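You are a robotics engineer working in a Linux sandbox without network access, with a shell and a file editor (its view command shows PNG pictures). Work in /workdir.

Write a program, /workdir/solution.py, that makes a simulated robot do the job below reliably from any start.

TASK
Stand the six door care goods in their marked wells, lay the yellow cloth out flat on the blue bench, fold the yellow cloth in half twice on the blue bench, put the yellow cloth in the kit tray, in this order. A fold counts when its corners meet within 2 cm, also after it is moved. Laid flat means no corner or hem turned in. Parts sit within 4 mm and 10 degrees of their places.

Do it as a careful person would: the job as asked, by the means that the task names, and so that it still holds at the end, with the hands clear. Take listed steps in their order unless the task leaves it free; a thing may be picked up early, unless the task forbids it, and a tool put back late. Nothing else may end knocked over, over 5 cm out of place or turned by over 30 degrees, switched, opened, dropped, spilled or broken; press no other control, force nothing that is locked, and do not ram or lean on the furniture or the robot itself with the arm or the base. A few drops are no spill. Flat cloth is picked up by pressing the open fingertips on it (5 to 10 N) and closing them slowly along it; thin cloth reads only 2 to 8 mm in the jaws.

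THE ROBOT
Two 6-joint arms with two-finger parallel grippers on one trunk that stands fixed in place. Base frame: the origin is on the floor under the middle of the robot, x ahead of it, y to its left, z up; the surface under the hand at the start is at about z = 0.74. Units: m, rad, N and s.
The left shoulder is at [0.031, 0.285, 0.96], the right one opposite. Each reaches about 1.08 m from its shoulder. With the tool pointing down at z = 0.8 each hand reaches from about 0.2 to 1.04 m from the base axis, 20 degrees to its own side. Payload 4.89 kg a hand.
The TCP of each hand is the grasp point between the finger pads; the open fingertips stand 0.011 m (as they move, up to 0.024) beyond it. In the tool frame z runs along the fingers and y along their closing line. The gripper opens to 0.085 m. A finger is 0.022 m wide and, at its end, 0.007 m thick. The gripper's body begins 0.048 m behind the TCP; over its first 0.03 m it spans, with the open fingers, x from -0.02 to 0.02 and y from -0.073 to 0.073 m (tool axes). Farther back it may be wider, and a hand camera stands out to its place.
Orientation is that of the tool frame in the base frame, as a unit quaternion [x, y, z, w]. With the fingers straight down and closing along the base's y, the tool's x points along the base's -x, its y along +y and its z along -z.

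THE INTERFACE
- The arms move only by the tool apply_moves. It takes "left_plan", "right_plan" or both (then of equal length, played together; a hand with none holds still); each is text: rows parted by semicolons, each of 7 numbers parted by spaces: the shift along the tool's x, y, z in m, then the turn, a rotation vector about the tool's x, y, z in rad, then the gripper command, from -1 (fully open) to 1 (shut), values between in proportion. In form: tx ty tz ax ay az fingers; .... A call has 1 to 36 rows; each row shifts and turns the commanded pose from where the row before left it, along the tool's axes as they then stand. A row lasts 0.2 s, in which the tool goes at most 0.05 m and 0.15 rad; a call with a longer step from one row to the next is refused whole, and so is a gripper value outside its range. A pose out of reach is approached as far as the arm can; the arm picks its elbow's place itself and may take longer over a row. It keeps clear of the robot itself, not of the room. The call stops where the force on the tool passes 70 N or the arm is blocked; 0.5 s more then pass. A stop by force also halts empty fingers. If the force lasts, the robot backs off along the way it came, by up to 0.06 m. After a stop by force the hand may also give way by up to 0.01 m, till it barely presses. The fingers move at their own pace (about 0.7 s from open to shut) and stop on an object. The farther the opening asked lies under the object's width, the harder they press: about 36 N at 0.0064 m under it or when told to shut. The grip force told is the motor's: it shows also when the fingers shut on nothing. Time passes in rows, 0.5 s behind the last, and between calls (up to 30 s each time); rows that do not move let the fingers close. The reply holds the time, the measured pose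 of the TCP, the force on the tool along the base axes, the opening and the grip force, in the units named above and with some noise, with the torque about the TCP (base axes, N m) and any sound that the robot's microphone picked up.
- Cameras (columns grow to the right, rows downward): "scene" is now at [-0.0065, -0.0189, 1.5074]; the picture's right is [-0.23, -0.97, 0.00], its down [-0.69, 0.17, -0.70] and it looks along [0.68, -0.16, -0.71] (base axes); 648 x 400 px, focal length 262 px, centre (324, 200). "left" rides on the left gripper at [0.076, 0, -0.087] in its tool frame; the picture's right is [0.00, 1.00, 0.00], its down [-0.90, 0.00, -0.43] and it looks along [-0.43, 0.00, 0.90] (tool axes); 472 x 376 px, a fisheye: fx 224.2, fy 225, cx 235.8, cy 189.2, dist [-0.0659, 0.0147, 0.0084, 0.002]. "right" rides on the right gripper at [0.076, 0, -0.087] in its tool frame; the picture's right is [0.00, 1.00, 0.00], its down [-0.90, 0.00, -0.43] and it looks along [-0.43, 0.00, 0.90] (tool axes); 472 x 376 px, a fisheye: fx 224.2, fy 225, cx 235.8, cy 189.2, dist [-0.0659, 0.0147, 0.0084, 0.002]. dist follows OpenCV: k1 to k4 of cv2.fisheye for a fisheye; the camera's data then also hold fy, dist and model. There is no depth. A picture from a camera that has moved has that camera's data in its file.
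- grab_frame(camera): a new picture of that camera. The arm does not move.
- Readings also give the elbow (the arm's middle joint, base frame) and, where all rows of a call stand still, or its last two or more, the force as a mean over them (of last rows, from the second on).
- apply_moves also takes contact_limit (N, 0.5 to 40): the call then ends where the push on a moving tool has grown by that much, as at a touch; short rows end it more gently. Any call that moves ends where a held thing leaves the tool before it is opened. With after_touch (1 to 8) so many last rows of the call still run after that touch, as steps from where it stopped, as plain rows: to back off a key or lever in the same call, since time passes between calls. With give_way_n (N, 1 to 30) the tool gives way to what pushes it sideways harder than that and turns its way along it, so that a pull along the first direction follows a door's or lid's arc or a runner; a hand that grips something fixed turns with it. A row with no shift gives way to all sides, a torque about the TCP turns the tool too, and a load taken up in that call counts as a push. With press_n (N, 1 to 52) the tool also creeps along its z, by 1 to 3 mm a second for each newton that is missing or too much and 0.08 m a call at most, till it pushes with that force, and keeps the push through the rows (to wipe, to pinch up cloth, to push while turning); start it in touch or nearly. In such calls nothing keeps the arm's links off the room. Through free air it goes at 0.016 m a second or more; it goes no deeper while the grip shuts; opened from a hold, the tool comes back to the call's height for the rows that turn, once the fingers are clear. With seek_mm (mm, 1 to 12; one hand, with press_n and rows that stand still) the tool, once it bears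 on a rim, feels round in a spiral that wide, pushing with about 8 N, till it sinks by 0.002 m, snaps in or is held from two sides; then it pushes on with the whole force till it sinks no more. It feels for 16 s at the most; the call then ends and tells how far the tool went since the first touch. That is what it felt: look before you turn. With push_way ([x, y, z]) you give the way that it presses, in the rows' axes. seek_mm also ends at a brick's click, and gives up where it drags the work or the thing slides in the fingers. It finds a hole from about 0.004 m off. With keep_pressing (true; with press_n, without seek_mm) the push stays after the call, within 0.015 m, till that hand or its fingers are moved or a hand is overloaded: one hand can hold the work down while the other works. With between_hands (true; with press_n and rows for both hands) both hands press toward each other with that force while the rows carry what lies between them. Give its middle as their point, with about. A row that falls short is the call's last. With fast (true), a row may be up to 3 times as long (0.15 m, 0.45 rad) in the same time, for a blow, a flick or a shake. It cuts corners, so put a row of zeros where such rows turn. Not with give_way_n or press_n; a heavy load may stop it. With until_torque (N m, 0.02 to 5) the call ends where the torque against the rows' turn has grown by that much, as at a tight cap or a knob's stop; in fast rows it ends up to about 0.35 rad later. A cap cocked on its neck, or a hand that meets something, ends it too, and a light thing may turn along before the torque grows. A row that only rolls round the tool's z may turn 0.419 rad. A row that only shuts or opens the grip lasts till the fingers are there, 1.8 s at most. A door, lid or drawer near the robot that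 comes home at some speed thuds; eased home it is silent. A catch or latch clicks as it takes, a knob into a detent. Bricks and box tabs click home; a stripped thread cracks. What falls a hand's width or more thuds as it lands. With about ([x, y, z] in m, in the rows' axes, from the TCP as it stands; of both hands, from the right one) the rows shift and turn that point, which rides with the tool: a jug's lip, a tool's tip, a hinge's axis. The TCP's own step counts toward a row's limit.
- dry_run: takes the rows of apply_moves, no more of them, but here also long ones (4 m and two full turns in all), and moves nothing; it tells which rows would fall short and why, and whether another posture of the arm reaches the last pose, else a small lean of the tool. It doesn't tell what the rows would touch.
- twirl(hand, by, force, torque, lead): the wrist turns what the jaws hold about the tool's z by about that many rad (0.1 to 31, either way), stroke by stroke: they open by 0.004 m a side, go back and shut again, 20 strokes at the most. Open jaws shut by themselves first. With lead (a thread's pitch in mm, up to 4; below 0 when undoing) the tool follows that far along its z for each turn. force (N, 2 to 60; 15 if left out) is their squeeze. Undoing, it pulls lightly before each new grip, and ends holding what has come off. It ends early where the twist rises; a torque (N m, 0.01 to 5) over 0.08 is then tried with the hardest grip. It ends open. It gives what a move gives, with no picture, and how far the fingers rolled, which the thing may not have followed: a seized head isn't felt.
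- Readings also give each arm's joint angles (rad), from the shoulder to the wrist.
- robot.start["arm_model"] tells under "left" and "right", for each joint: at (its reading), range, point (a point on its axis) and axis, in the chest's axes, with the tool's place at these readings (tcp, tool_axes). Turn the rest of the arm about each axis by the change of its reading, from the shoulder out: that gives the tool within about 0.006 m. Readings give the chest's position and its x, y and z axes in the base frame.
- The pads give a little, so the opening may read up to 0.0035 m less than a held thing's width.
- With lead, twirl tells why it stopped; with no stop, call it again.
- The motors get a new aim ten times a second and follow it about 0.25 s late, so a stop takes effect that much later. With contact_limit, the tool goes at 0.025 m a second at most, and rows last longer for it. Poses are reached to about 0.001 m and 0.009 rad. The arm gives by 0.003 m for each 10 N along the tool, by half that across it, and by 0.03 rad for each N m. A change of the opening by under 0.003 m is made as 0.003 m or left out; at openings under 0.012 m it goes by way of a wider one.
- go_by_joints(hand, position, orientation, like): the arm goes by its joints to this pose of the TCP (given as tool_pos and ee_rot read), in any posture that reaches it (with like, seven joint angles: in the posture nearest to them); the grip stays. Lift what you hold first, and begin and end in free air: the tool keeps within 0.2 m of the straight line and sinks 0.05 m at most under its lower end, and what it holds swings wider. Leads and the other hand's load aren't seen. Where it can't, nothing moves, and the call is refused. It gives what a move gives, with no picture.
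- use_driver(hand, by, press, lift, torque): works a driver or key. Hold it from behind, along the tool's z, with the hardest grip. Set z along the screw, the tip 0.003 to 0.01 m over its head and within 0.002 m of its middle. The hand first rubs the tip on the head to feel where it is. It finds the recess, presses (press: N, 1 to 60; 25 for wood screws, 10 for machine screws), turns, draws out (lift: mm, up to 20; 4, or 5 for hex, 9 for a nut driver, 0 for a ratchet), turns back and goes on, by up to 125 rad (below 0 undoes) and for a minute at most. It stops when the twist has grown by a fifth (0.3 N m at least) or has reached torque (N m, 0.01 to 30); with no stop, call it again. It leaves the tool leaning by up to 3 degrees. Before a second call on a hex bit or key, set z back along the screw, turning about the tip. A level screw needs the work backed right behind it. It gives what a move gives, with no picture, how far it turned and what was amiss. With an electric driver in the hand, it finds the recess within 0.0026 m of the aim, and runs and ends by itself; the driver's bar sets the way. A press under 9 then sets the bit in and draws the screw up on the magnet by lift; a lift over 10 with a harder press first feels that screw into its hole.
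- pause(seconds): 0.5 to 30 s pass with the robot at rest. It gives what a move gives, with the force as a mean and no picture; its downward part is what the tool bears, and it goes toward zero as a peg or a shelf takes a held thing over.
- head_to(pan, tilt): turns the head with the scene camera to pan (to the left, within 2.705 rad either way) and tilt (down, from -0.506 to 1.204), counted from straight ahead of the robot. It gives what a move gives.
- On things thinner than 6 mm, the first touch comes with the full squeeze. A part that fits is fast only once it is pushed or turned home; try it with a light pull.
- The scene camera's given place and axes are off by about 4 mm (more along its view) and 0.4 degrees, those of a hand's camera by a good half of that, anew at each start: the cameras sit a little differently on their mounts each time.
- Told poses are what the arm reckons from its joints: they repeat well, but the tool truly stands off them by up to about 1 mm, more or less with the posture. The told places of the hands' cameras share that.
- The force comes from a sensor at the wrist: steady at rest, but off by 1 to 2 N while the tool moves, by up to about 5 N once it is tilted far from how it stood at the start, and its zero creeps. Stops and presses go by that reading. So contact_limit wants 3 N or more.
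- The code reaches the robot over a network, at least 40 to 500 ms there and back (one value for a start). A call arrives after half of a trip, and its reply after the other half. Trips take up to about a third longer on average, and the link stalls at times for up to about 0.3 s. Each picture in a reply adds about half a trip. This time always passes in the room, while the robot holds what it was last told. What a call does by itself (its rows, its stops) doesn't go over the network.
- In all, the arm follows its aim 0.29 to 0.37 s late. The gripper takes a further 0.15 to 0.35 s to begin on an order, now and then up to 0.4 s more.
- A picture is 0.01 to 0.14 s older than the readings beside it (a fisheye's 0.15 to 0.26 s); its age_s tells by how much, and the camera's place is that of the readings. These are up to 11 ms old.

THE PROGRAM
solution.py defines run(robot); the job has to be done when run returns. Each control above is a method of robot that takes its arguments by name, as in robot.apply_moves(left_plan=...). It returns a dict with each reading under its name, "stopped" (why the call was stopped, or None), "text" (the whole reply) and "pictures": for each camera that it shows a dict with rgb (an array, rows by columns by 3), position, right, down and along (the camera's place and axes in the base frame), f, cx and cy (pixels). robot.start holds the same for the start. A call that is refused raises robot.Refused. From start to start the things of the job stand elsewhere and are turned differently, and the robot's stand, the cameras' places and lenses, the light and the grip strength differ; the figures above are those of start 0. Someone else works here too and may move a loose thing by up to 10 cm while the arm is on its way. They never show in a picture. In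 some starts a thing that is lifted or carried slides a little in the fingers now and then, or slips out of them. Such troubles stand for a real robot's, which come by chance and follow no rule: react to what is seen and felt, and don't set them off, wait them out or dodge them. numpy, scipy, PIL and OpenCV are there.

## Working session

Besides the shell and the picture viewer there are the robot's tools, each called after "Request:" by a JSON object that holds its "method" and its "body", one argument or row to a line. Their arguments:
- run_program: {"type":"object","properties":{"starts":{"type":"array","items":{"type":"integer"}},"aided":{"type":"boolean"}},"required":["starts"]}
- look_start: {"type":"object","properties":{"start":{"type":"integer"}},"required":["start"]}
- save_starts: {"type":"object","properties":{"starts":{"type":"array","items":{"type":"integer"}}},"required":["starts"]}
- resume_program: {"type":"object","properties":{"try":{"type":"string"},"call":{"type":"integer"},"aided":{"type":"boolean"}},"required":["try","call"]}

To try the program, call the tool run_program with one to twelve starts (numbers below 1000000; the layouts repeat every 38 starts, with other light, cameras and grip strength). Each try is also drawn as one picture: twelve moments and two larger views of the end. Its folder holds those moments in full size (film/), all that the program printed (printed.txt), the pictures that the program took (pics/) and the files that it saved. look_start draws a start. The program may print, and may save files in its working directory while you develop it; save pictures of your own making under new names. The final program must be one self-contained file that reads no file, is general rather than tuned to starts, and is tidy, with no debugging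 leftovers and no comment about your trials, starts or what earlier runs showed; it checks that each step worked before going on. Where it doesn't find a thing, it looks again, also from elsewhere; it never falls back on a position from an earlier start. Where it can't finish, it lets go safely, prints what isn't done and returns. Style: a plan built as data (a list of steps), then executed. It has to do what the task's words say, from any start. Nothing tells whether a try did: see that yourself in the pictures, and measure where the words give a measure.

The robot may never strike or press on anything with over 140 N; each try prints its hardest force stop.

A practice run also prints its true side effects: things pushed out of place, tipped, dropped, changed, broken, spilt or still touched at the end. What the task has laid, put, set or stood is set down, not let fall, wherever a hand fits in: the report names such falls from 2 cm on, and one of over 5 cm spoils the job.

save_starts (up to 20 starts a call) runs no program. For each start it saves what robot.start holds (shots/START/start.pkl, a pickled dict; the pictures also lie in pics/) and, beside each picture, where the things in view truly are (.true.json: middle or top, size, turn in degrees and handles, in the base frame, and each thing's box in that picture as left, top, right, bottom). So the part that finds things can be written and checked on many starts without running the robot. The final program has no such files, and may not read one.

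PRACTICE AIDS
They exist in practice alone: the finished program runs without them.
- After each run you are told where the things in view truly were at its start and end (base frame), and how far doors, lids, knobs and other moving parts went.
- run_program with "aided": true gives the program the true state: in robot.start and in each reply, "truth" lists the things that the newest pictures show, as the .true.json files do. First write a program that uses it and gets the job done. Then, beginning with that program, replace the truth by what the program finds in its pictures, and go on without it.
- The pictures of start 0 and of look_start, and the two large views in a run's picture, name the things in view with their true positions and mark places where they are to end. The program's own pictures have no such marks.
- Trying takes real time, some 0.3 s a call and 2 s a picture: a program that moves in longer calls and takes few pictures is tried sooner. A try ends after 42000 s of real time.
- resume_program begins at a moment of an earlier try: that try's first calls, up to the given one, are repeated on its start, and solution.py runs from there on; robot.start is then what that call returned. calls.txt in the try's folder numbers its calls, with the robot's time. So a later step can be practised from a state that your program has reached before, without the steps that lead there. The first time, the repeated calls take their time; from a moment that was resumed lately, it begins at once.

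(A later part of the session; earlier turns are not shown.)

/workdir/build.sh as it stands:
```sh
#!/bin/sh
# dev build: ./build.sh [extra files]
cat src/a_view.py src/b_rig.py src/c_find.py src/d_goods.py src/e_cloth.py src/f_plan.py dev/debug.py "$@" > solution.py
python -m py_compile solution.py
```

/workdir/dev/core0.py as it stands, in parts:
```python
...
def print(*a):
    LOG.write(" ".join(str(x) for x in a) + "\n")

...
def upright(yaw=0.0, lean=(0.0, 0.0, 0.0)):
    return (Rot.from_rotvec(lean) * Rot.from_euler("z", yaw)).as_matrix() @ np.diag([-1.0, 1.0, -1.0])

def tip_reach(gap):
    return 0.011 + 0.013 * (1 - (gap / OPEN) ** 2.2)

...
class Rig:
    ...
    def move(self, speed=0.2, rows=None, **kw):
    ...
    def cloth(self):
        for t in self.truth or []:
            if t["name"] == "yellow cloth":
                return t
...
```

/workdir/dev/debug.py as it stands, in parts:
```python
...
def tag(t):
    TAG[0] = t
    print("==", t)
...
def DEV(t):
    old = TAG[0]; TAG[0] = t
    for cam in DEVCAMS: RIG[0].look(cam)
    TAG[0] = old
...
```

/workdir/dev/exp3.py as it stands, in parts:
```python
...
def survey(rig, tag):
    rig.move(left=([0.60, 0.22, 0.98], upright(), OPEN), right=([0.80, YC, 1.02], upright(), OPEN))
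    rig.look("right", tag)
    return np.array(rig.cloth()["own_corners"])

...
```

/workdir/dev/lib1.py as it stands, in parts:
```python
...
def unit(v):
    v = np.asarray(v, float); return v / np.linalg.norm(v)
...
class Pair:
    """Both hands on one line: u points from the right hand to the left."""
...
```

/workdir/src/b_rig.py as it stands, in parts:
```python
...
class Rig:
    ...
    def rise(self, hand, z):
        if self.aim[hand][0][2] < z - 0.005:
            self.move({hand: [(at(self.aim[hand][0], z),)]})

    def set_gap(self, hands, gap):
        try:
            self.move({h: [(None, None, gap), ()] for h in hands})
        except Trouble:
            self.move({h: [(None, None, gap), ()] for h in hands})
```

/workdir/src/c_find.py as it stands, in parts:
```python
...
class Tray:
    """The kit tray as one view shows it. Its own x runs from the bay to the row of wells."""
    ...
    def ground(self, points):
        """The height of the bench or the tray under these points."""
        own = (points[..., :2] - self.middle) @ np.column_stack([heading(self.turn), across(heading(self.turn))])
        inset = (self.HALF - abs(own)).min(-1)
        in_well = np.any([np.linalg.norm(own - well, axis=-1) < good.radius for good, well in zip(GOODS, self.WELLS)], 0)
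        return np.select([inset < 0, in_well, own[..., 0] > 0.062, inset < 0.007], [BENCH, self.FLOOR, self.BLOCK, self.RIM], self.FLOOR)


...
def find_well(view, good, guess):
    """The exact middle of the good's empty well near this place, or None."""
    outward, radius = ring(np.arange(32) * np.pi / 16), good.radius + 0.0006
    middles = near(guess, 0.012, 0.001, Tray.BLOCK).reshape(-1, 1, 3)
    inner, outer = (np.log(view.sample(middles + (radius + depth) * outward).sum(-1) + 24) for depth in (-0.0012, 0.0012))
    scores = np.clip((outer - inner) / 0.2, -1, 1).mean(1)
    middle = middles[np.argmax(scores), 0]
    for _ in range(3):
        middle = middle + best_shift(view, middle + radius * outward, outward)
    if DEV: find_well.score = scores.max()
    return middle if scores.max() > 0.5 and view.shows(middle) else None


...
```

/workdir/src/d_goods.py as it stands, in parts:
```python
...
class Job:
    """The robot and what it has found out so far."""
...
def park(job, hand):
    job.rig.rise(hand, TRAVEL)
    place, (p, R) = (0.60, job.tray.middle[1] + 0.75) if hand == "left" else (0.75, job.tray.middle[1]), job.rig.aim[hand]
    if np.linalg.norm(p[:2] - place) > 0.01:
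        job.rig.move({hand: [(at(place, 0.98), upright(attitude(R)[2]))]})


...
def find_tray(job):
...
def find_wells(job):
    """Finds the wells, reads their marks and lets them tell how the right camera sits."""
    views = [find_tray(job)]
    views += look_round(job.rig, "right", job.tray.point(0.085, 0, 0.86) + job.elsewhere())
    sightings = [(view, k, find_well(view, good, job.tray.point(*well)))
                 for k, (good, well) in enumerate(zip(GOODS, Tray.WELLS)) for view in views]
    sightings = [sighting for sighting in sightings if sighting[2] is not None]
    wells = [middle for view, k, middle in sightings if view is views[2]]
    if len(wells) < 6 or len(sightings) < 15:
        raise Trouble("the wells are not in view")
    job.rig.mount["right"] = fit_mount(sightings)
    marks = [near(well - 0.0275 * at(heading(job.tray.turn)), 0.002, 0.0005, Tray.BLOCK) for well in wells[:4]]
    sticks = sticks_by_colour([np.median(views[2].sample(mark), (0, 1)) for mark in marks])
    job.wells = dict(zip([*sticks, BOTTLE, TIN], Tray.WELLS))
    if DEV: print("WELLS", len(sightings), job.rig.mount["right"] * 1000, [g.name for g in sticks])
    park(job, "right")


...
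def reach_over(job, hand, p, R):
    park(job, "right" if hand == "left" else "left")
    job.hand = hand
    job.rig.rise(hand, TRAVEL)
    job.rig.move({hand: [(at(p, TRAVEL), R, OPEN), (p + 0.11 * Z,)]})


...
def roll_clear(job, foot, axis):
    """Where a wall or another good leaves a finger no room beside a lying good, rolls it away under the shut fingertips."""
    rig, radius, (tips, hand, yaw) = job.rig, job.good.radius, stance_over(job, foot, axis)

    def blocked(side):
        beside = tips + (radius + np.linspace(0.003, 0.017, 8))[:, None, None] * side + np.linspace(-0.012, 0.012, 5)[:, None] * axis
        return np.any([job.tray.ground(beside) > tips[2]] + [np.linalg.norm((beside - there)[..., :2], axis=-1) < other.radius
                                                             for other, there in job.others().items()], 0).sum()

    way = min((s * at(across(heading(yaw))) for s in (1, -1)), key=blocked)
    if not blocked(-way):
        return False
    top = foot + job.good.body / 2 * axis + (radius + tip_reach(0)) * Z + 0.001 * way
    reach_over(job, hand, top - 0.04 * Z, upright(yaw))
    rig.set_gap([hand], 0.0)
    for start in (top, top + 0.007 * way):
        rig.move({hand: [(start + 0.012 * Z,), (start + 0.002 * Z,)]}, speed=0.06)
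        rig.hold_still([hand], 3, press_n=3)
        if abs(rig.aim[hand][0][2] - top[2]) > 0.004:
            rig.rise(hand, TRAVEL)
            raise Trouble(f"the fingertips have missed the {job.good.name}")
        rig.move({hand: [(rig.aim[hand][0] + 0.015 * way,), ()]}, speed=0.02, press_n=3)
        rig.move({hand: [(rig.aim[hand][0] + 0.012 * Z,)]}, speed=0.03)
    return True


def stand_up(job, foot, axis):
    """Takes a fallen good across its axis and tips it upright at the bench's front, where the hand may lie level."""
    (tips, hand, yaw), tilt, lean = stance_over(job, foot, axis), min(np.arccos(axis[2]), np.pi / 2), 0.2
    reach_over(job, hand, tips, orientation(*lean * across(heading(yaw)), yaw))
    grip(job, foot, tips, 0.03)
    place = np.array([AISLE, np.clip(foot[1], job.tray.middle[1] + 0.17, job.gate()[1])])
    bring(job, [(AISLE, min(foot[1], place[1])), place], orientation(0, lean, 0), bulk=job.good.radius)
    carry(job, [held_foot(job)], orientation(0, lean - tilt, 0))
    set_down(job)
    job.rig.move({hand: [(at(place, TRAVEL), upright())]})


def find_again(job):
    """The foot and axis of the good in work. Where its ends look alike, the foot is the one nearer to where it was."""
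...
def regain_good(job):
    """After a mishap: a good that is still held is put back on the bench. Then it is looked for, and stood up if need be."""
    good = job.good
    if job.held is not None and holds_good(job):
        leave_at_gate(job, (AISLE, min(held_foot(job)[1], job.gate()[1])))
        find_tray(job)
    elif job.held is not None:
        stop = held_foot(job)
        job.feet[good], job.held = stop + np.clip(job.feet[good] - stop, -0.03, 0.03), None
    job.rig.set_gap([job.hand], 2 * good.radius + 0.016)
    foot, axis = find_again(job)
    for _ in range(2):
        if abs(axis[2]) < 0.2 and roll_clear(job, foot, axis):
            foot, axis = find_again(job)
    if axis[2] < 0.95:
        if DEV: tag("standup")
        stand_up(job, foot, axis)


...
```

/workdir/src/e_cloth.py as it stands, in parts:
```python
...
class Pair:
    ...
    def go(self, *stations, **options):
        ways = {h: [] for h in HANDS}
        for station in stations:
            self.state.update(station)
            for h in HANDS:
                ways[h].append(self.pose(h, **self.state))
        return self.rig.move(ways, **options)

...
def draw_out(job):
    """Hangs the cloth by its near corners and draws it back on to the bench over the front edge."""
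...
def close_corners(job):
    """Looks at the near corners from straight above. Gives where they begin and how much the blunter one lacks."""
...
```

```bash
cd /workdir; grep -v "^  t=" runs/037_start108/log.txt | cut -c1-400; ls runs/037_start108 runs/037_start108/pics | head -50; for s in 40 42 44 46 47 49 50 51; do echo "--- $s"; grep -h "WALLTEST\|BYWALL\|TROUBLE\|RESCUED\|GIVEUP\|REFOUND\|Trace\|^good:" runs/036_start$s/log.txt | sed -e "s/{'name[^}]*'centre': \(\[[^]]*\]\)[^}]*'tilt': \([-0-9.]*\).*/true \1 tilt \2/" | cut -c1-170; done
```

```text
== flap
THING flap white wax stick [0.9, -0.333, 0.773] yaw 52.0 tilt 0
THING flap beige wax stick [0.9, -0.364, 0.773] yaw 119.0 tilt 0
THING flap red wax stick [0.9, -0.395, 0.773] yaw 33.0 tilt 0
THING flap brown wax stick [0.9, -0.426, 0.773] yaw -137.0 tilt 0
THING flap door oil bottle [0.9, -0.463, 0.786] yaw 61.0 tilt 0
THING flap green wax tin [0.901, -0.509, 0.763] yaw 47.0 tilt 0
CLOTH flap [[0.617, 0.086, 0.741], [0.884, 0.048, 0.74], [0.911, -0.207, 0.741], [0.614, -0.21, 0.741]] 0.755 0.97
THING flap care kit leaflet [0.966, 0.294, 0.873] yaw -85.0 tilt 0
THING flap kit tray [0.795, -0.428, 0.755] yaw -90.0 tilt 0
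OUTLINE area 1.002 len [0.291  0.2839 0.2956 0.299 ] blunt [0.0057 0.0141 0.0028 0.0021] waves [0.0038 0.006  0.0013 0.0008] corners [[0.619, 0.088], [0.91, 0.071], [0.91, -0.213], [0.615, -0.211]]
CLOTH flap [[0.617, 0.086, 0.741], [0.884, 0.048, 0.74], [0.911, -0.207, 0.741], [0.614, -0.21, 0.741]] 0.755 0.97
CLOTH flap [[0.617, 0.086, 0.741], [0.884, 0.048, 0.74], [0.911, -0.207, 0.741], [0.614, -0.21, 0.741]] 0.755 0.97
CLOSE [[0.6187, 0.0862], [0.6151, -0.2103]] [0.0017 0.0029]
{'name': 'yellow cloth', 'centre': [0.763, -0.063, 0.741], 'corners': [[0.614, -0.21, 0.741], [0.911, -0.207, 0.741], [0.891, 0.068, 0.744], [0.617, 0.086, 0.741]], 'top_z': 0.755, 'own_corners': [[0.617, 0.086, 0.741], [0.884, 0.048, 0.74], [0.911, -0.207, 0.741], [0.614, -0.21, 0.741]], 'lies_open': 0.97}
== c3
CLOTH c3 [[0.617, 0.086, 0.741], [0.884, 0.048, 0.74], [0.911, -0.207, 0.741], [0.614, -0.21, 0.741]] 0.755 0.97
CLOTH c3 [[0.617, 0.086, 0.741], [0.884, 0.048, 0.74], [0.911, -0.207, 0.741], [0.614, -0.21, 0.741]] 0.755 0.97
== c2
CLOTH c2 [[0.617, 0.086, 0.741], [0.884, 0.048, 0.74], [0.911, -0.207, 0.741], [0.614, -0.21, 0.741]] 0.755 0.97
CLOTH c2 [[0.617, 0.086, 0.741], [0.884, 0.048, 0.74], [0.911, -0.207, 0.741], [0.614, -0.21, 0.741]] 0.755 0.97
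== c0
CLOTH c0 [[0.617, 0.086, 0.741], [0.884, 0.048, 0.74], [0.911, -0.207, 0.741], [0.614, -0.21, 0.741]] 0.755 0.97
CLOTH c0 [[0.617, 0.086, 0.741], [0.884, 0.048, 0.74], [0.911, -0.207, 0.741], [0.614, -0.21, 0.741]] 0.755 0.97
== c1
Traceback (most recent call last):
  File "solution.py", line 1528, in run
    (flap_look if robot.start["t"] > 100 else wall_test)(robot)
    ~~~~~~~~~~~~~~~~~~~~~~~~~~~~~~~~~~~~~~~~~~~~~~~~~~~~^^^^^^^
  File "solution.py", line 1472, in flap_look
    rig.move({hand: [(p + 0.03 * Z, upright(yaw), OPEN), (p,)]}); rig.look(hand)
    ~~~~~~~~^^^^^^^^^^^^^^^^^^^^^^^^^^^^^^^^^^^^^^^^^^^^^^^^^^^^
  File "solution.py", line 163, in move
    if not self.play({h: track + track[-1:] * (not options) for h, track in part.items()}, options):
           ~~~~~~~~~^^^^^^^^^^^^^^^^^^^^^^^^^^^^^^^^^^^^^^^^^^^^^^^^^^^^^^^^^^^^^^^^^^^^^^^^^^^^^^^
  File "solution.py", line 1395, in play
    return _play(self, tracks, options)
  File "solution.py", line 187, in play
    raise Trouble(stopped or "a hand fell short of its aim")
<run_path>.Trouble: stopped in row 13 (left hand): the force on the tool passed its limit at 84 N (the readings are from after the stop); the commanded pose is now the measured one

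runs/037_start108:
calls.txt
d001_flap_right.pkl
d002_flap_left.pkl
d003_flap_right.pkl
d004_c3_right.pkl
d005_c3_right.pkl
d006_c2_right.pkl
d007_c2_right.pkl
d008_c0_left.pkl
d009_c0_left.pkl
film
film.png
log.txt
pics
printed.txt
solution.py

runs/037_start108/pics:
718_right.json
718_right.png
721_right.json
721_right.png
724_left.json
724_left.png
726_right.json
726_right.png
731_right.json
731_right.png
734_right.json
734_right.png
739_right.json
739_right.png
742_right.json
742_right.png
747_left.json
747_left.png
751_left.json
751_left.png
--- 40
WALLTEST brown wax stick [ 0.762 -0.434  0.746] [0. 1. 0.] [ 1. -0. -0.]
BYWALL -0.0030000000000003826 true [0.762, -0.428, 0.755] tilt 90
REFOUND [ 0.7632 -0.4259  0.755 ] [ 0.9995 -0.032   0.    ] 0.8786219835281373 true [0.762, -0.428, 0.755] tilt 90
REFOUND [ 0.7625 -0.4158  0.755 ] [ 1.     -0.0023  0.    ] 0.898847246170044 true [0.762, -0.417, 0.755] tilt 90
REFOUND [ 0.7625 -0.407   0.755 ] [ 1.     -0.0003  0.    ] 0.9060167908668519 true [0.762, -0.408, 0.755] tilt 90
RESCUED after 1
WALLTEST beige wax stick [ 0.762 -0.434  0.746] [0. 1. 0.] [-1.  0.  0.]
BYWALL -0.0020000000000003817 true [0.761, -0.427, 0.755] tilt 90
REFOUND [ 0.7617 -0.4264  0.755 ] [0.9998 0.021  0.    ] 0.8530611038208008 true [0.761, -0.427, 0.755] tilt 90
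REFOUND [ 0.759  -0.4164  0.755 ] [ 0.999  -0.0451  0.    ] 0.7941149234771729 true [0.758, -0.416, 0.755] tilt 90
REFOUND [ 0.7579 -0.4041  0.755 ] [-0.9999 -0.0133  0.    ] 0.7417125225067138 true [0.757, -0.405, 0.755] tilt 90
RESCUED after 1
WALLTEST door oil bottle [ 0.762 -0.434  0.746] [0. 1. 0.] [ 1. -0. -0.]
BYWALL -0.0020000000000003765 true [0.775, -0.421, 0.761] tilt 90
REFOUND [ 0.7762 -0.4209  0.761 ] [ 1.     -0.0003  0.    ] 0.6527424573898315 true [0.775, -0.421, 0.761] tilt 90
REFOUND [ 0.7749 -0.412   0.761 ] [ 0.9999 -0.0149  0.    ] 0.6852128863334657 true [0.773, -0.412, 0.761] tilt 90
REFOUND [ 0.775  -0.3878  0.761 ] [ 0.9994 -0.0353  0.    ] 0.6397834658622742 true [0.773, -0.388, 0.761] tilt 90
RESCUED after 1
--- 42
WALLTEST red wax stick [ 0.7719 -0.2275  0.746 ] [-0. -1. -0.] [-1.  0. -0.]
BYWALL -0.0034925721203036466 true [0.772, -0.233, 0.755] tilt 90
REFOUND [ 0.7742 -0.2351  0.755 ] [-1.     -0.0022  0.    ] 0.8932310581207276 true [0.772, -0.233, 0.755] tilt 90
REFOUND [ 0.7703 -0.245   0.755 ] [-0.9997  0.0244  0.    ] 0.9377159714698792 true [0.769, -0.243, 0.755] tilt 90
REFOUND [ 0.7659 -0.2557  0.755 ] [-0.9998  0.0212  0.    ] 0.9548849940299988 true [0.764, -0.254, 0.755] tilt 90
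RESCUED after 1
WALLTEST brown wax stick [ 0.7682 -0.4395  0.746 ] [0. 1. 0.] [ 1. -0. -0.]
BYWALL -0.00153971650654138 true [0.768, -0.432, 0.755] tilt 90
REFOUND [ 0.7693 -0.4317  0.755 ] [ 0.9991 -0.0414  0.    ] 0.8791633129119873 true [0.768, -0.432, 0.755] tilt 90
REFOUND [ 0.7685 -0.4208  0.755 ] [-1.     -0.0065  0.    ] 0.9304860234260559 true [0.768, -0.421, 0.755] tilt 90
REFOUND [ 0.769  -0.4094  0.755 ] [-0.9991 -0.0434  0.    ] 0.932146692276001 true [0.768, -0.41, 0.755] tilt 90
RESCUED after 1
WALLTEST door oil bottle [ 0.862  -0.3351  0.746 ] [-1. -0. -0.] [-0.  1. -0.]
BYWALL -0.002009442900303568 true [0.849, -0.321, 0.761] tilt 90
REFOUND [ 0.8491 -0.3217  0.761 ] [0.0268 0.9996 0.    ] 0.5755113422870636 true [0.849, -0.321, 0.761] tilt 90
REFOUND [ 0.8367 -0.3211  0.761 ] [-0.0034  1.      0.    ] 0.6550373792648316 true [0.836, -0.32, 0.761] tilt 90
REFOUND [ 0.8375 -0.3207  0.761 ] [-0.0147  0.9999  0.    ] 0.6531333446502685 true [0.837, -0.32, 0.761] tilt 90
TROUBLE a finger has met something
REFOUND [ 0.8373 -0.3209  0.761 ] [-0.0079  1.      0.    ] 0.67359459400177 true [0.837, -0.32, 0.761] tilt 90
REFOUND [ 0.8194 -0.3199  0.761 ] [0.0118 0.9999 0.    ] 0.6450067043304444 true [0.819, -0.32, 0.761] tilt 90
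RESCUED after 2
--- 44
WALLTEST red wax stick [ 0.764 -0.224  0.746] [-0. -1. -0.] [ 1. -0.  0.]
BYWALL -0.002999999999999633 true [0.764, -0.23, 0.755] tilt 90
REFOUND [ 0.7653 -0.2311  0.755 ] [-1.      0.0016  0.    ] 0.8976656794548035 true [0.764, -0.23, 0.755] tilt 90
REFOUND [ 0.7651 -0.2311  0.755 ] [1.     0.0029 0.    ] 0.896378242969513 true [0.764, -0.23, 0.755] tilt 90
REFOUND [ 0.765  -0.2418  0.755 ] [-1.      0.0017  0.    ] 0.9091256380081179 true [0.764, -0.241, 0.755] tilt 90
TROUBLE a finger has met something
REFOUND [ 0.7654 -0.2417  0.755 ] [-1.      0.0034  0.    ] 0.8958758831024171 true [0.764, -0.241, 0.755] tilt 90
REFOUND [ 0.7652 -0.2471  0.755 ] [ 1.     -0.0079  0.    ] 0.9196458220481873 true [0.764, -0.247, 0.755] tilt 90
REFOUND [ 0.7647 -0.2528  0.755 ] [-1.     0.001  0.   ] 0.9342465639114381 true [0.763, -0.252, 0.755] tilt 90
RESCUED after 2
WALLTEST white wax stick [ 0.764 -0.224  0.746] [-0. -1. -0.] [ 1. -0.  0.]
BYWALL -0.0019999999999996323 true [0.763, -0.231, 0.755] tilt 90
REFOUND [ 0.7633 -0.2314  0.755 ] [-1.     -0.0027  0.    ] 0.9689841985702515 true [0.763, -0.231, 0.755] tilt 90
REFOUND [ 0.763  -0.2485  0.755 ] [0.9999 0.0161 0.    ] 0.9129507899284363 true [0.762, -0.249, 0.755] tilt 90
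REFOUND [ 0.7627 -0.2644  0.755 ] [0.9999 0.0128 0.    ] 0.8996883630752563 true [0.762, -0.264, 0.755] tilt 90
RESCUED after 1
WALLTEST door oil bottle [ 0.666 -0.33   0.746] [1. 0. 0.] [-0.  1.  0.]
BYWALL -0.001000000000000098 true [0.68, -0.321, 0.761] tilt 90
REFOUND [ 0.6808 -0.3208  0.761 ] [0.0333 0.9994 0.    ] 0.7006413459777832 true [0.68, -0.321, 0.761] tilt 90
REFOUND [ 0.7088 -0.3213  0.761 ] [-0.0152  0.9999  0.    ] 0.6144866108894349 true [0.708, -0.321, 0.761] tilt 90
RESCUED after 1
--- 46
good: stopped in row 3 (right hand): the held thing left the tool; the commanded pose is now the measured one
REFOUND [0.6627 0.1004 0.7575] [0. 0. 1.] 0.5539068937301637 true [0.664, 0.101, 0.757] tilt 0
WALLTEST red wax stick [ 0.7642 -0.2265  0.746 ] [-0. -1. -0.] [-1.  0. -0.]
BYWALL -0.0025397165065406315 true [0.763, -0.233, 0.755] tilt 90
REFOUND [ 0.7641 -0.2349  0.755 ] [-0.9999  0.0166  0.    ] 0.902074420452118 true [0.763, -0.233, 0.755] tilt 90
REFOUND [ 0.7622 -0.2424  0.755 ] [-1.      0.0032  0.    ] 0.8826480150222779 true [0.761, -0.241, 0.755] tilt 90
REFOUND [ 0.7599 -0.2508  0.755 ] [1.     0.0016 0.    ] 0.8979614019393921 true [0.759, -0.249, 0.755] tilt 90
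TROUBLE a finger has met something
REFOUND [ 0.7597 -0.2506  0.755 ] [-1.      0.0054  0.    ] 0.8967187166213989 true [0.759, -0.249, 0.755] tilt 90
REFOUND [ 0.7556 -0.2615  0.755 ] [1.     0.0059 0.    ] 0.9323155403137208 true [0.754, -0.26, 0.755] tilt 90
RESCUED after 2
WALLTEST brown wax stick [ 0.7679 -0.4385  0.746 ] [0. 1. 0.] [ 1. -0. -0.]
BYWALL -0.0014925721203043942 true [0.768, -0.431, 0.755] tilt 90
REFOUND [ 0.7698 -0.4311  0.755 ] [-0.9998 -0.0219  0.    ] 0.8233271718025208 true [0.768, -0.431, 0.755] tilt 90
REFOUND [ 0.7691 -0.4207  0.755 ] [ 0.9999 -0.0108  0.    ] 0.7941193342208863 true [0.768, -0.42, 0.755] tilt 90
REFOUND [ 0.7695 -0.4124  0.755 ] [-0.9997 -0.0261  0.    ] 0.8502691745758058 true [0.768, -0.412, 0.755] tilt 90
RESCUED after 1
WALLTEST door oil bottle [ 0.7642 -0.2265  0.746 ] [-0. -1. -0.] [ 1. -0.  0.]
BYWALL -0.0015397165065406532 true [0.778, -0.24, 0.761] tilt 90
REFOUND [ 0.7786 -0.2394  0.761 ] [0.9999 0.0143 0.    ] 0.6861362695693971 true [0.778, -0.24, 0.761] tilt 90
REFOUND [ 0.7871 -0.2606  0.7865] [0. 0. 1.] 0.562534511089325 true [0.779, -0.26, 0.761] tilt 90
TROUBLE the door oil bottle is not in the jaws
REFOUND [ 0.7803 -0.2609  0.761 ] [ 1. -0.  0.] 0.6626866817474366 true [0.779, -0.26, 0.761] tilt 90
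RESCUED after 2
--- 47
WALLTEST brown wax stick [ 0.664 -0.33   0.746] [1. 0. 0.] [ 0. -1. -0.]
BYWALL -0.0010000000000001032 true [0.672, -0.33, 0.755] tilt 90
REFOUND [ 0.6729 -0.3306  0.755 ] [0.0081 1.     0.    ] 0.9321938157081604 true [0.672, -0.33, 0.755] tilt 90
REFOUND [ 0.6826 -0.3305  0.755 ] [0.006 1.    0.   ] 0.8540038108825684 true [0.683, -0.33, 0.755] tilt 90
REFOUND [ 0.6944 -0.3304  0.755 ] [ 0.0013 -1.      0.    ] 0.9237027287483216 true [0.694, -0.33, 0.755] tilt 90
RESCUED after 1
WALLTEST white wax stick [ 0.664 -0.33   0.746] [1. 0. 0.] [ 0. -1. -0.]
BYWALL -0.0010000000000001032 true [0.672, -0.331, 0.755] tilt 90
REFOUND [ 0.6713 -0.3318  0.755 ] [-0.0089 -1.      0.    ] 0.9767320871353149 true [0.672, -0.331, 0.755] tilt 90
REFOUND [ 0.6847 -0.3321  0.755 ] [0.0042 1.     0.    ] 0.9358969330787659 true [0.686, -0.331, 0.755] tilt 90
REFOUND [ 0.698  -0.3313  0.755 ] [0.0106 0.9999 0.    ] 0.9209665417671205 true [0.699, -0.331, 0.755] tilt 90
RESCUED after 1
WALLTEST door oil bottle [ 0.664 -0.33   0.746] [1. 0. 0.] [ 0. -1. -0.]
BYWALL -0.001000000000000098 true [0.678, -0.344, 0.761] tilt 90
REFOUND [ 0.6771 -0.3446  0.761 ] [-0.0114 -0.9999  0.    ] 0.6718373417854309 true [0.678, -0.344, 0.761] tilt 90
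REFOUND [ 0.6944 -0.3444  0.761 ] [ 0.0051 -1.      0.    ] 0.6957029223442077 true [0.695, -0.344, 0.761] tilt 90
REFOUND [ 0.7218 -0.3455  0.761 ] [-0.0082 -1.      0.    ] 0.657667338848114 true [0.722, -0.344, 0.761] tilt 90
RESCUED after 1
--- 49
WALLTEST white wax stick [ 0.854 -0.332  0.746] [-1. -0. -0.] [ 0. -1.  0.]
BYWALL -0.001999999999999882 true [0.847, -0.332, 0.755] tilt 90
REFOUND [ 0.847 -0.333  0.755] [-0.0013 -1.      0.    ] 0.9223589539527893 true [0.847, -0.332, 0.755] tilt 90
REFOUND [ 0.8307 -0.3327  0.755 ] [0.0096 1.     0.    ] 0.8701680421829223 true [0.831, -0.332, 0.755] tilt 90
REFOUND [ 0.8139 -0.3317  0.755 ] [-0.039  -0.9992  0.    ] 0.9018083453178406 true [0.814, -0.332, 0.755] tilt 90
RESCUED after 1
WALLTEST beige wax stick [ 0.762 -0.226  0.746] [-0. -1. -0.] [ 1. -0.  0.]
BYWALL -0.0019999999999996323 true [0.762, -0.233, 0.755] tilt 90
REFOUND [ 0.7619 -0.233   0.755 ] [ 1. -0.  0.] 0.8288800597190857 true [0.762, -0.233, 0.755] tilt 90
REFOUND [ 0.7625 -0.2494  0.755 ] [1.     0.0088 0.    ] 0.6758341789245605 true [0.762, -0.249, 0.755] tilt 90
REFOUND [ 0.7616 -0.2603  0.755 ] [-0.9994  0.0352  0.    ] 0.5417001485824585 true [0.762, -0.26, 0.755] tilt 90
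RESCUED after 1
WALLTEST door oil bottle [ 0.762 -0.438  0.746] [0. 1. 0.] [ 1. -0. -0.]
BYWALL -0.0020000000000003765 true [0.776, -0.425, 0.761] tilt 90
REFOUND [ 0.7765 -0.4248  0.761 ] [ 0.9999 -0.0156  0.    ] 0.6604249954223633 true [0.776, -0.425, 0.761] tilt 90
REFOUND [ 0.7777 -0.3979  0.761 ] [ 1.     -0.0054  0.    ] 0.6375622272491455 true [0.776, -0.398, 0.761] tilt 90
RESCUED after 1
--- 50
WALLTEST beige wax stick [ 0.854 -0.328  0.746] [-1. -0. -0.] [ 0. -1.  0.]
BYWALL -0.001999999999999882 true [0.847, -0.33, 0.755] tilt 90
REFOUND [ 0.8471 -0.329   0.765 ] [ 0.032  -0.9995  0.    ] 0.7115902304649353 true [0.847, -0.33, 0.755] tilt 90
REFOUND [ 0.8474 -0.3286  0.765 ] [ 0.051  -0.9987  0.    ] 0.7267032980918885 true [0.847, -0.33, 0.755] tilt 90
REFOUND [ 0.8476 -0.3296  0.765 ] [ 0.0451 -0.999   0.    ] 0.7068666815757751 true [0.847, -0.33, 0.755] tilt 90
TROUBLE a finger has met something
REFOUND [ 0.847  -0.3285  0.765 ] [-0.0223  0.9998  0.    ] 0.7010468482971192 true [0.847, -0.33, 0.755] tilt 90
REFOUND [ 0.8469 -0.3283  0.765 ] [-0.0297  0.9996  0.    ] 0.6914255499839783 true [0.847, -0.33, 0.755] tilt 90
REFOUND [ 0.8473 -0.3256  0.765 ] [ 0.036  -0.9994  0.    ] 0.7016324400901794 true [0.847, -0.33, 0.755] tilt 90
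TROUBLE a finger has met something
REFOUND [ 0.8471 -0.3254  0.765 ] [-0.0055  1.      0.    ] 0.6969363570213318 true [0.847, -0.33, 0.755] tilt 90
REFOUND [ 0.8472 -0.3255  0.765 ] [ 0.0229 -0.9997  0.    ] 0.7229982495307923 true [0.847, -0.33, 0.755] tilt 90
REFOUND [ 0.8475 -0.3294  0.765 ] [-0.0417  0.9991  0.    ] 0.7053089618682862 true [0.847, -0.33, 0.755] tilt 90
TROUBLE a finger has met something
REFOUND [ 0.847  -0.3285  0.765 ] [-0.0202  0.9998  0.    ] 0.6999655723571778 true [0.847, -0.33, 0.755] tilt 90
REFOUND [ 0.8469 -0.3253  0.765 ] [ 0.0208 -0.9998  0.    ] 0.7048702836036682 true [0.847, -0.33, 0.755] tilt 90
REFOUND [ 0.8471 -0.3254  0.765 ] [-0.0063  1.      0.    ] 0.6884974956512452 true [0.847, -0.33, 0.755] tilt 90
TROUBLE a finger has met something
REFOUND [ 0.847  -0.3292  0.765 ] [-0.0227  0.9997  0.    ] 0.7088081240653992 true [0.847, -0.33, 0.755] tilt 90
REFOUND [ 0.8469 -0.3254  0.765 ] [ 0.0373 -0.9993  0.    ] 0.6920938253402711 true [0.847, -0.33, 0.755] tilt 90
REFOUND [ 0.8468 -0.3306  0.765 ] [ 0.0267 -0.9996  0.    ] 0.6738750338554382 true [0.847, -0.33, 0.755] tilt 90
TROUBLE a finger has met something
GIVEUP
--- 51
WALLTEST door oil bottle [ 0.76  -0.436  0.746] [0. 1. 0.] [-1.  0.  0.]
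BYWALL -0.0010000000000003756 true [0.762, -0.422, 0.761] tilt 90
REFOUND [ 0.7628 -0.4229  0.761 ] [-1.     -0.0036  0.    ] 0.6545201420783997 true [0.762, -0.422, 0.761] tilt 90
REFOUND [ 0.7605 -0.3937  0.761 ] [-0.9999 -0.0114  0.    ] 0.6295302391052247 true [0.761, -0.394, 0.761] tilt 90
RESCUED after 1
WALLTEST brown wax stick [ 0.76  -0.224  0.746] [-0. -1. -0.] [ 1. -0.  0.]
SETUP TROUBLE stopped in row 3 (left hand): the held thing left the tool; the commanded pose is now the measured one
REFOUND [0.777  0.1885 0.7675] [0. 0. 1.] 0.9067456007003785 true [0.777, 0.188, 0.767] tilt 0
RESCUED after 1
WALLTEST white wax stick [ 0.852 -0.33   0.746] [-1. -0. -0.] [-0.  1. -0.]
SETUP TROUBLE the white wax stick has left the jaws
REFOUND [0.6413 0.0988 0.7675] [0. 0. 1.] 0.8481873631477357 true [0.642, 0.1, 0.767] tilt 0
RESCUED after 1
```

```bash
cd /workdir; cat dev/raw.py; export OMP_NUM_THREADS=1; python dev/raw.py 1 3 runs/037_start108/d00*.pkl
```

```text
import sys,pickle,glob,numpy as np,cv2
# raw.py scale per file... : montage of raw pictures (pkl or png) -> pics/m.png
s=float(sys.argv[1]); per=int(sys.argv[2]); ims=[]
for f in sys.argv[3:]:
    im=pickle.load(open(f,'rb'))['rgb'][...,:3][...,::-1].copy() if f.endswith('pkl') else cv2.imread(f)
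    im=cv2.resize(im,(int(472*s),int(376*s)),interpolation=cv2.INTER_AREA if s<1 else cv2.INTER_CUBIC)
    cv2.putText(im,f.split('start')[-1][:28],(3,14),0,.45,(0,255,255),1); ims.append(im)
while len(ims)%per: ims.append(0*ims[0])
cv2.imwrite('/workdir/pics/m.png',np.vstack([np.hstack(ims[i:i+per]) for i in range(0,len(ims),per)]))
```

View /workdir/pics/m.png

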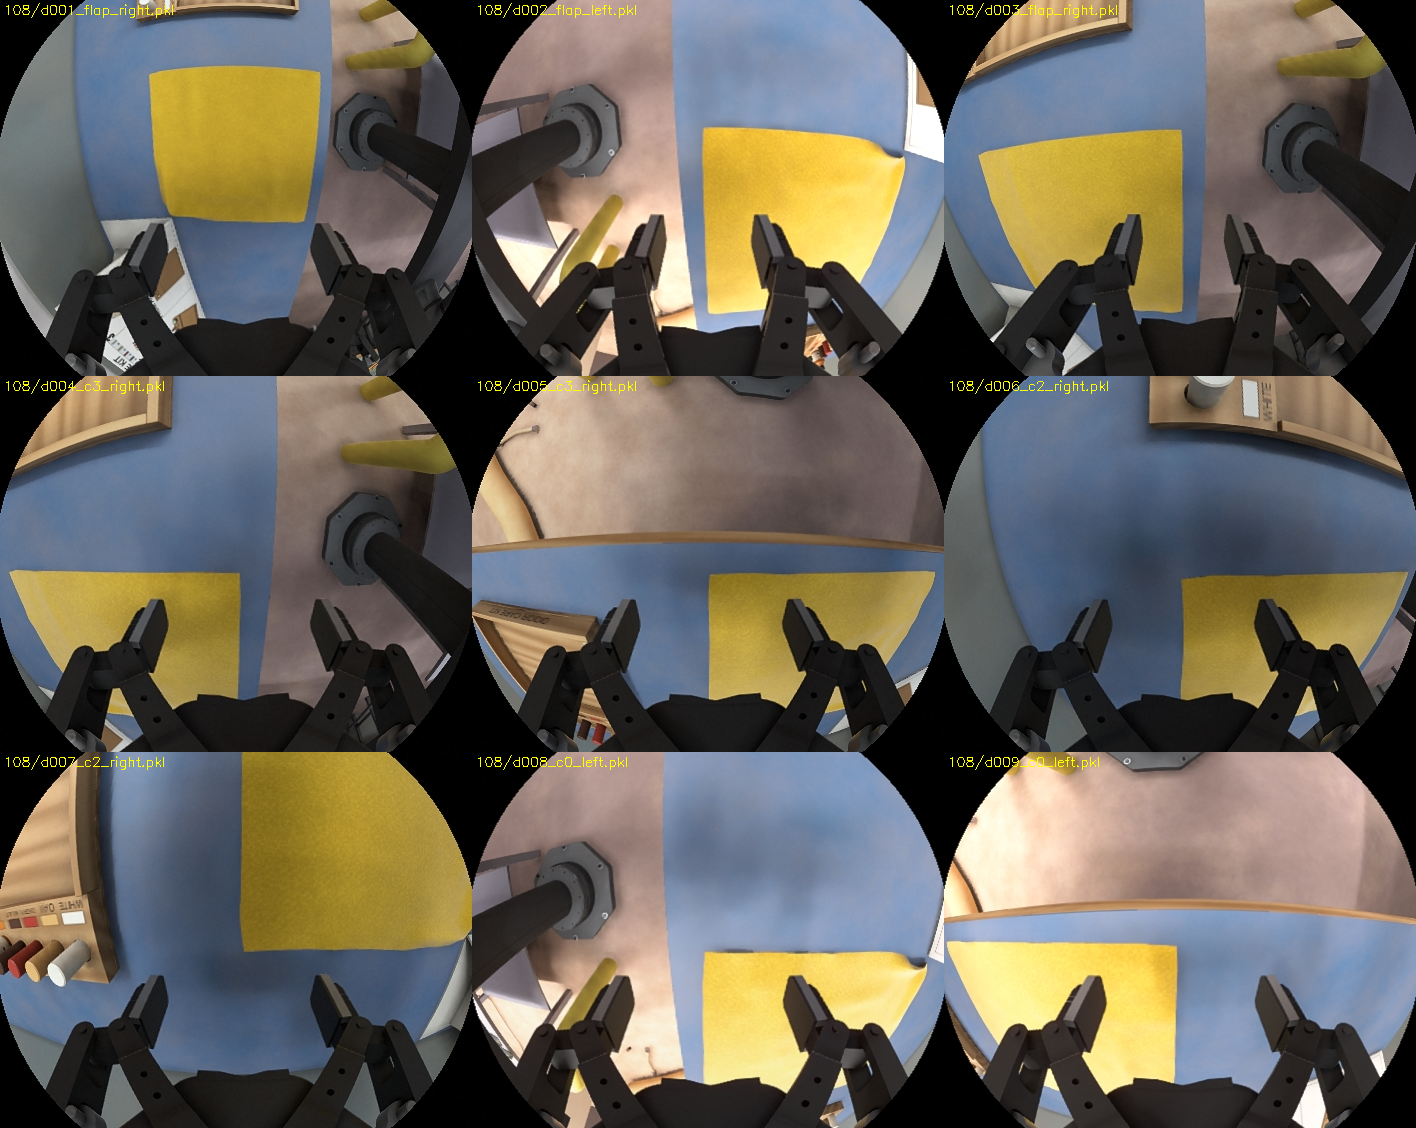

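```bash
cd /workdir; grep -A14 -m1 "REFOUND" runs/036_start50/log.txt | cut -c1-170; echo; grep -A14 -m1 "REFOUND" runs/036_start44/log.txt | cut -c1-170; echo;  grep -A14 -m1 "REFOUND" runs/036_start49/log.txt | cut -c1-170; echo; grep -A14 -m1 "REFOUND" runs/036_start40/log.txt | cut -c1-170; grep -h "TRAY\|kit tray" runs/036_start50/log.txt; grep -c BYWALL runs/036*/log.txt
```

```text
REFOUND [ 0.8471 -0.329   0.765 ] [ 0.032  -0.9995  0.    ] 0.7115902304649353 {'name': 'beige wax stick', 'centre': [0.847, -0.33, 0.755], 'size': [0.018, 0.018, 0.055],
  t=163.0 r [ 0.846  -0.3294  0.8684] e0.6 w=0.0852 g=0.1 F=[-0.3, -0.2, 0.3]   (3s)
  t=165.4 r [ 0.846  -0.3294  0.8684] e0.0 w=0.0000 g=32.9 F=[0.1, -0.2, 0.1]   (2s)
  t=167.6 r [ 0.8458 -0.328   0.8   ] e1.0 w=0.0000 g=32.5 F=[0.3, 0.1, 0.7]   (2s)
  t=168.9 r [ 0.8458 -0.328   0.7969] e3.1 w=0.0000 g=32.6 F=[0.0, -0.1, 0.6] {'press_n': 3}  (1s)
  t=170.7 r [ 0.8301 -0.3286  0.7927] e4.3 w=0.0000 g=32.8 F=[0.2, 0.1, 0.6] {'press_n': 3}  (2s)
  t=172.1 r [ 0.8303 -0.3286  0.8042] e0.5 w=0.0000 g=32.9 F=[0.2, -0.2, 0.2]   (1s)
  t=173.5 r [ 0.8389 -0.3292  0.7998] e0.3 w=0.0000 g=32.1 F=[0.1, 0.1, 0.6]   (1s)
  t=174.9 r [ 0.839  -0.3292  0.798 ] e1.8 w=0.0000 g=33.0 F=[0.1, 0.2, 0.5] {'press_n': 3}  (1s)
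  t=176.7 r [ 0.8241 -0.3301  0.793 ] e5.0 w=0.0000 g=33.2 F=[0.3, -0.5, 0.7] {'press_n': 3}  (2s)
  t=178.0 r [ 0.8237 -0.3302  0.8049] e0.4 w=0.0000 g=32.5 F=[0.5, -0.1, -0.2]   (1s)
  t=179.6 r [ 0.8236 -0.33    0.9303] e0.4 w=0.0000 g=32.7 F=[-0.2, -0.1, 0.2]   (2s)
  t=181.2 r [ 0.7494 -0.3289  0.979 ] e1.5 w=0.0000 g=32.1 F=[0.4, -0.2, 0.3]   (1s)
  t=182.6 r [ 0.8122 -0.3273  0.9595] e0.9 w=0.0852 g=0.0 F=[0.2, -0.1, 0.4]   (1s)
CLOTH rescue [[0.781, -0.032, 0.741], [0.746, -0.087, 0.75], [0.926, -0.108, 0.741], [0.862, 0.012, 0.741]] 0.782 0.27

REFOUND [ 0.7653 -0.2311  0.755 ] [-1.      0.0016  0.    ] 0.8976656794548035 {'name': 'red wax stick', 'centre': [0.764, -0.23, 0.755], 'size': [0.018, 0.018, 0.055], '
  t=170.3 r [ 0.7649 -0.2317  0.8579] e0.6 w=0.0853 g=0.1 F=[-0.1, 1.0, 0.9]   (4s)
  t=172.9 r [ 0.7649 -0.2317  0.8581] e0.2 w=0.0000 g=19.0 F=[0.2, 0.8, 1.1]   (2s)
  t=175.4 r [ 0.7649 -0.2319  0.7901] e0.4 w=0.0000 g=18.5 F=[-0.1, 0.3, 0.8]   (2s)
  t=177.1 r [ 0.7651 -0.232   0.789 ] e1.1 w=0.0000 g=18.6 F=[0.1, 0.6, 1.0] {'press_n': 3}  (1s)
  t=179.1 r [ 0.7653 -0.2475  0.7857] e3.3 w=0.0000 g=18.6 F=[0.4, 0.7, 0.5] {'press_n': 3}  (2s)
  t=180.8 r [ 0.7655 -0.2474  0.7981] e0.5 w=0.0000 g=18.6 F=[-0.2, 0.2, 0.3]   (1s)
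  t=182.5 r [ 0.7652 -0.239   0.7896] e0.4 w=0.0000 g=18.6 F=[0.3, 1.1, 0.3]   (1s)
  t=184.2 r [ 0.7651 -0.2394  0.7871] e2.5 w=0.0000 g=18.7 F=[0.1, 0.3, 2.5] {'press_n': 3}  (2s)
  t=186.3 r [ 0.7653 -0.2543  0.7839] e3.2 w=0.0000 g=18.5 F=[0.0, 0.7, 0.8] {'press_n': 3}  (2s)
  t=188.0 r [ 0.7655 -0.2542  0.7953] e0.6 w=0.0000 g=18.3 F=[0.2, 1.1, 0.2]   (1s)
  t=190.1 r [ 0.7644 -0.2545  0.93  ] e1.1 w=0.0000 g=18.9 F=[-0.1, 1.0, 0.7]   (2s)
  t=192.0 r [ 0.7499 -0.3299  0.9804] e0.4 w=0.0000 g=18.6 F=[-0.1, 0.9, 0.2]   (1s)
  t=195.4 r [ 0.8144 -0.3297  0.9596] e0.6 w=0.0853 g=0.0 F=[-0.1, 0.3, 0.6]   (3s)
CLOTH rescue [[0.72, 0.011, 0.741], [0.675, -0.03, 0.755], [0.845, -0.099, 0.741], [0.847, 0.01, 0.741]] 0.794 0.3

REFOUND [ 0.847 -0.333  0.755] [-0.0013 -1.      0.    ] 0.9223589539527893 {'name': 'white wax stick', 'centre': [0.847, -0.332, 0.755], 'size': [0.018, 0.018, 0.055], '
  t=132.1 r [ 0.8458 -0.3332  0.8569] e1.1 w=0.0851 g=0.0 F=[-0.7, -0.2, -0.3]   (3s)
  t=134.6 r [ 0.8458 -0.3331  0.857 ] e0.1 w=0.0000 g=16.3 F=[-0.3, -0.2, -0.2]   (2s)
  t=136.8 r [ 0.8457 -0.3329  0.7907] e0.8 w=0.0000 g=16.6 F=[0.2, 0.1, 0.3]   (2s)
  t=138.1 r [ 0.8459 -0.3327  0.7873] e3.4 w=0.0000 g=16.9 F=[0.6, -0.2, 1.0] {'press_n': 3}  (1s)
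  t=139.8 r [ 0.8302 -0.3332  0.7859] e1.6 w=0.0000 g=16.6 F=[-0.5, -0.4, 2.4] {'press_n': 3}  (2s)
  t=141.2 r [ 0.8299 -0.3331  0.7973] e0.7 w=0.0000 g=17.2 F=[-0.2, 0.2, -0.8]   (1s)
  t=142.5 r [ 0.8396 -0.3332  0.7899] e0.7 w=0.0000 g=17.0 F=[0.0, -0.6, -0.2]   (1s)
  t=143.8 r [ 0.8394 -0.3332  0.7871] e2.8 w=0.0000 g=12.7 F=[-0.6, -0.3, 2.3] {'press_n': 3}  (1s)
  t=145.6 r [ 0.8243 -0.3329  0.7868] e0.4 w=0.0000 g=16.5 F=[-0.4, -1.2, 0.9] {'press_n': 3}  (2s)
  t=146.9 r [ 0.8238 -0.3328  0.7982] e0.8 w=0.0000 g=16.5 F=[-0.4, -0.1, -0.7]   (1s)
  t=148.4 r [ 0.8245 -0.3336  0.93  ] e1.1 w=0.0000 g=16.4 F=[-0.5, -0.6, -1.5]   (1s)
  t=150.0 r [ 0.7497 -0.332   0.9801] e0.3 w=0.0000 g=16.2 F=[0.0, -0.3, -0.7]   (2s)
  t=151.3 r [ 0.8126 -0.3316  0.9602] e0.7 w=0.0851 g=0.2 F=[-0.6, -0.8, -0.7]   (1s)
THING rescue white wax stick [0.831, -0.332, 0.755] yaw 180.0 tilt 90

REFOUND [ 0.7632 -0.4259  0.755 ] [ 0.9995 -0.032   0.    ] 0.8786219835281373 {'name': 'brown wax stick', 'centre': [0.762, -0.428, 0.755], 'size': [0.018, 0.018, 0.055]
  t=166.4 r [ 0.7625 -0.4248  0.8581] e0.8 w=0.0853 g=0.0 F=[0.3, 0.6, 0.1]   (4s)
  t=169.0 r [ 0.7625 -0.4248  0.8576] e0.5 w=0.0000 g=13.8 F=[0.8, 0.6, 0.3]   (2s)
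  t=171.2 r [ 0.764  -0.425   0.7901] e0.7 w=0.0000 g=14.0 F=[-0.6, 0.0, 0.1]   (2s)
  t=172.7 r [ 0.7641 -0.425   0.7878] e2.3 w=0.0000 g=14.0 F=[-0.2, 0.4, 2.2] {'press_n': 3}  (1s)
  t=174.5 r [ 0.765  -0.4096  0.7859] e2.0 w=0.0000 g=14.0 F=[-0.1, -0.3, 0.1] {'press_n': 3}  (2s)
  t=175.9 r [ 0.7647 -0.4096  0.7976] e0.4 w=0.0000 g=14.1 F=[-0.5, -0.7, -0.3]   (1s)
  t=177.4 r [ 0.7639 -0.4178  0.7903] e0.5 w=0.0000 g=14.2 F=[-0.2, 0.1, 0.7]   (1s)
  t=178.8 r [ 0.7638 -0.4178  0.7877] e2.6 w=0.0000 g=13.4 F=[0.3, -0.1, -0.2] {'press_n': 3}  (1s)
  t=180.7 r [ 0.7643 -0.4025  0.7854] e2.3 w=0.0000 g=14.1 F=[-0.1, -0.5, 0.2] {'press_n': 3}  (2s)
  t=182.1 r [ 0.7641 -0.4026  0.797 ] e0.5 w=0.0000 g=13.6 F=[-0.4, -0.1, -0.7]   (1s)
  t=183.9 r [ 0.7637 -0.4036  0.93  ] e1.1 w=0.0000 g=14.4 F=[-0.7, 0.3, -0.3]   (2s)
  t=185.6 r [ 0.7495 -0.3283  0.9805] e0.8 w=0.0000 g=14.4 F=[0.0, 0.0, -0.2]   (1s)
  t=188.8 r [ 0.8123 -0.3277  0.9596] e0.6 w=0.0853 g=0.0 F=[0.0, -0.4, 0.0]   (3s)
THING rescue brown wax stick [0.762, -0.417, 0.755] yaw -90.0 tilt 90
THING wells kit tray [0.795, -0.33, 0.755] yaw -90.0 tilt 0
TRAY [ 0.792 -0.328] 0.0
runs/036_start40/log.txt:3
runs/036_start42/log.txt:3
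runs/036_start44/log.txt:3
runs/036_start46/log.txt:3
runs/036_start47/log.txt:3
runs/036_start49/log.txt:3
runs/036_start50/log.txt:1
runs/036_start51/log.txt:1
```

```bash
cd /workdir; python - <<'EOF'
p='src/d_goods.py'
s=open(p).read()
old=s[s.index('    top = foot + job.good.body / 2 * axis + (radius + tip_reach(0)) * Z'):s.index('def stand_up(job, foot, axis):')]
new='''    top = foot + job.good.body / 2 * axis + (radius + tip_reach(0)) * Z
    reach_over(job, hand, top - 0.04 * Z, upright(yaw))
    rig.set_gap([hand], 0.0)
    for start in (top + 0.002 * way, top + 0.009 * way):
        rig.move({hand: [(start + 0.012 * Z,)]}, speed=0.06)
        touched = not rig.move({hand: [(start - 0.012 * Z,)]}, speed=0.015, contact_limit=3)
        if touched and rig.aim[hand][0][2] < top[2] + 0.003:
            rig.move({hand: [(rig.aim[hand][0] + 0.016 * way,), ()]}, speed=0.02, press_n=4)
        rig.rise(hand, top[2] + 0.012)
    return True


'''
s=s.replace(old,new)
s=s.replace('''    for _ in range(2):
        if abs(axis[2]) < 0.2 and roll_clear(job, foot, axis):
            foot, axis = find_again(job)
''','''    for _ in range(3):
        if abs(axis[2]) < 0.2 and roll_clear(job, foot, axis):
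            foot, axis = find_again(job)
''')
s=s.replace('''    if DEV: print("WELLS", len(sightings), job.rig.mount["right"] * 1000, [g.name for g in sticks])
    park(job, "right")''','''    if DEV: print("WELLS", len(sightings), job.rig.mount["right"] * 1000, [g.name for g in sticks])
    find_tray(job)
    park(job, "right")''')
open(p,'w').write(s)
p='src/c_find.py'
s=open(p).read()
s=s.replace("own[..., 0] > 0.062, inset < 0.007]","own[..., 0] > 0.064, inset < 0.0055]")
open(p,'w').write(s)
EOF
cat > dev/exp26.py <<'EOF'


def stroke(job, ends, lack, lean):
    def inside(distance, height):
        left, right = (end + distance * unit(job.cloth.middle - end) for end in ends)
        return dict(xy=(left + right) / 2, span=(left - right) / 2, height=height + 0.007 * abs(np.sin(lean)), lean=lean)
    start = 0.025 + 1.2 * lack
    pair = Pair(job.rig, *ends)
    pair.go(inside(start, 0.08), inside(start, 0.03))
    pair.go(inside(start, 0.005), speed=0.05)
    pair.go(inside(0.01 + 0.8 * lack, 0.005), inside(0.01, 0.005 + 0.4 * lack), inside(0, 0.006), inside(-0.004 - lack, 0.002), speed=0.02)
    pair.go(inside(-0.004 - lack, 0.08))


def run(robot):
    job = Job(robot); rig = job.rig
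    job.tray = Tray.__new__(Tray); job.tray.middle, job.tray.turn = np.array([0.795, -0.43]), 0.0
    def state(t):
        tag(t); survey(job); print("SHAPE", job.shape); return close_corners(job)
    try:
        survey(job); draw_out(job)
        ends, lack = state("top")
        stroke(job, ends, lack, 0.0); ends, lack2 = state("stroke1")
        if lack2 > 0.7 * lack:
            stroke(job, ends, lack2, -0.5); ends, lack2 = state("stroke2")
        draw_out(job); state("draw2")
        draw_out(job); state("draw3")
    except Exception:
        print(traceback.format_exc())
EOF
./build.sh dev/exp26.py
```

```text
(no output)
```

Request:
{"method": "resume_program", "body": {
  "try": "035_start108",
  "call": 658,
  "aided": true
}}

```text
start 108: the program ran to its end; ended at 1311 s after 60 calls; force stops 0; side effects: none; picture: runs/038_start108/film.png
truly, at the start (base frame, m): white wax stick middle [0.787, 0.106, 0.767], turned 51.0 degrees; beige wax stick middle [0.714, 0.165, 0.767], turned 109.0 degrees; red wax stick middle [0.808, 0.214, 0.767], turned 30.0 degrees; brown wax stick middle [0.767, 0.375, 0.767], turned -141.0 degrees; door oil bottle middle [0.706, 0.374, 0.78], turned 59.0 degrees; green wax tin middle [0.691, 0.311, 0.757], turned 65.0 degrees; yellow cloth middle [0.828, -0.05, 0.757], its own corners [[0.759, -0.002, 0.741], [0.727, -0.063, 0.75], [0.914, -0.089, 0.741], [0.836, 0.017, 0.752]], 30% lying open; blue bench top [0.84, -0.08, 0.74], turned -90.0 degrees; kit tray top [0.762, -0.33, 0.746], turned -90.0 degrees; kit tray middle [0.795, -0.33, 0.755], turned -90.0 degrees; care kit leaflet middle [0.966, 0.294, 0.873], turned -85.0 degrees
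truly, at the end (base frame, m): white wax stick middle [0.9, -0.333, 0.773], turned 52.0 degrees; beige wax stick middle [0.9, -0.364, 0.773], turned 119.0 degrees; red wax stick middle [0.9, -0.395, 0.773], turned 33.0 degrees; brown wax stick middle [0.9, -0.426, 0.773], turned -137.0 degrees; door oil bottle middle [0.9, -0.463, 0.786], turned 61.0 degrees; green wax tin middle [0.901, -0.509, 0.763], turned 47.0 degrees; yellow cloth middle [0.681, -0.062, 0.735], its own corners [[0.832, 0.076, 0.741], [0.576, 0.054, 0.736], [0.585, -0.195, 0.672], [0.812, -0.219, 0.746]], 82% lying open; blue bench top [0.84, -0.08, 0.74], turned -90.0 degrees; kit tray middle [0.795, -0.428, 0.755], turned -90.0 degrees
```

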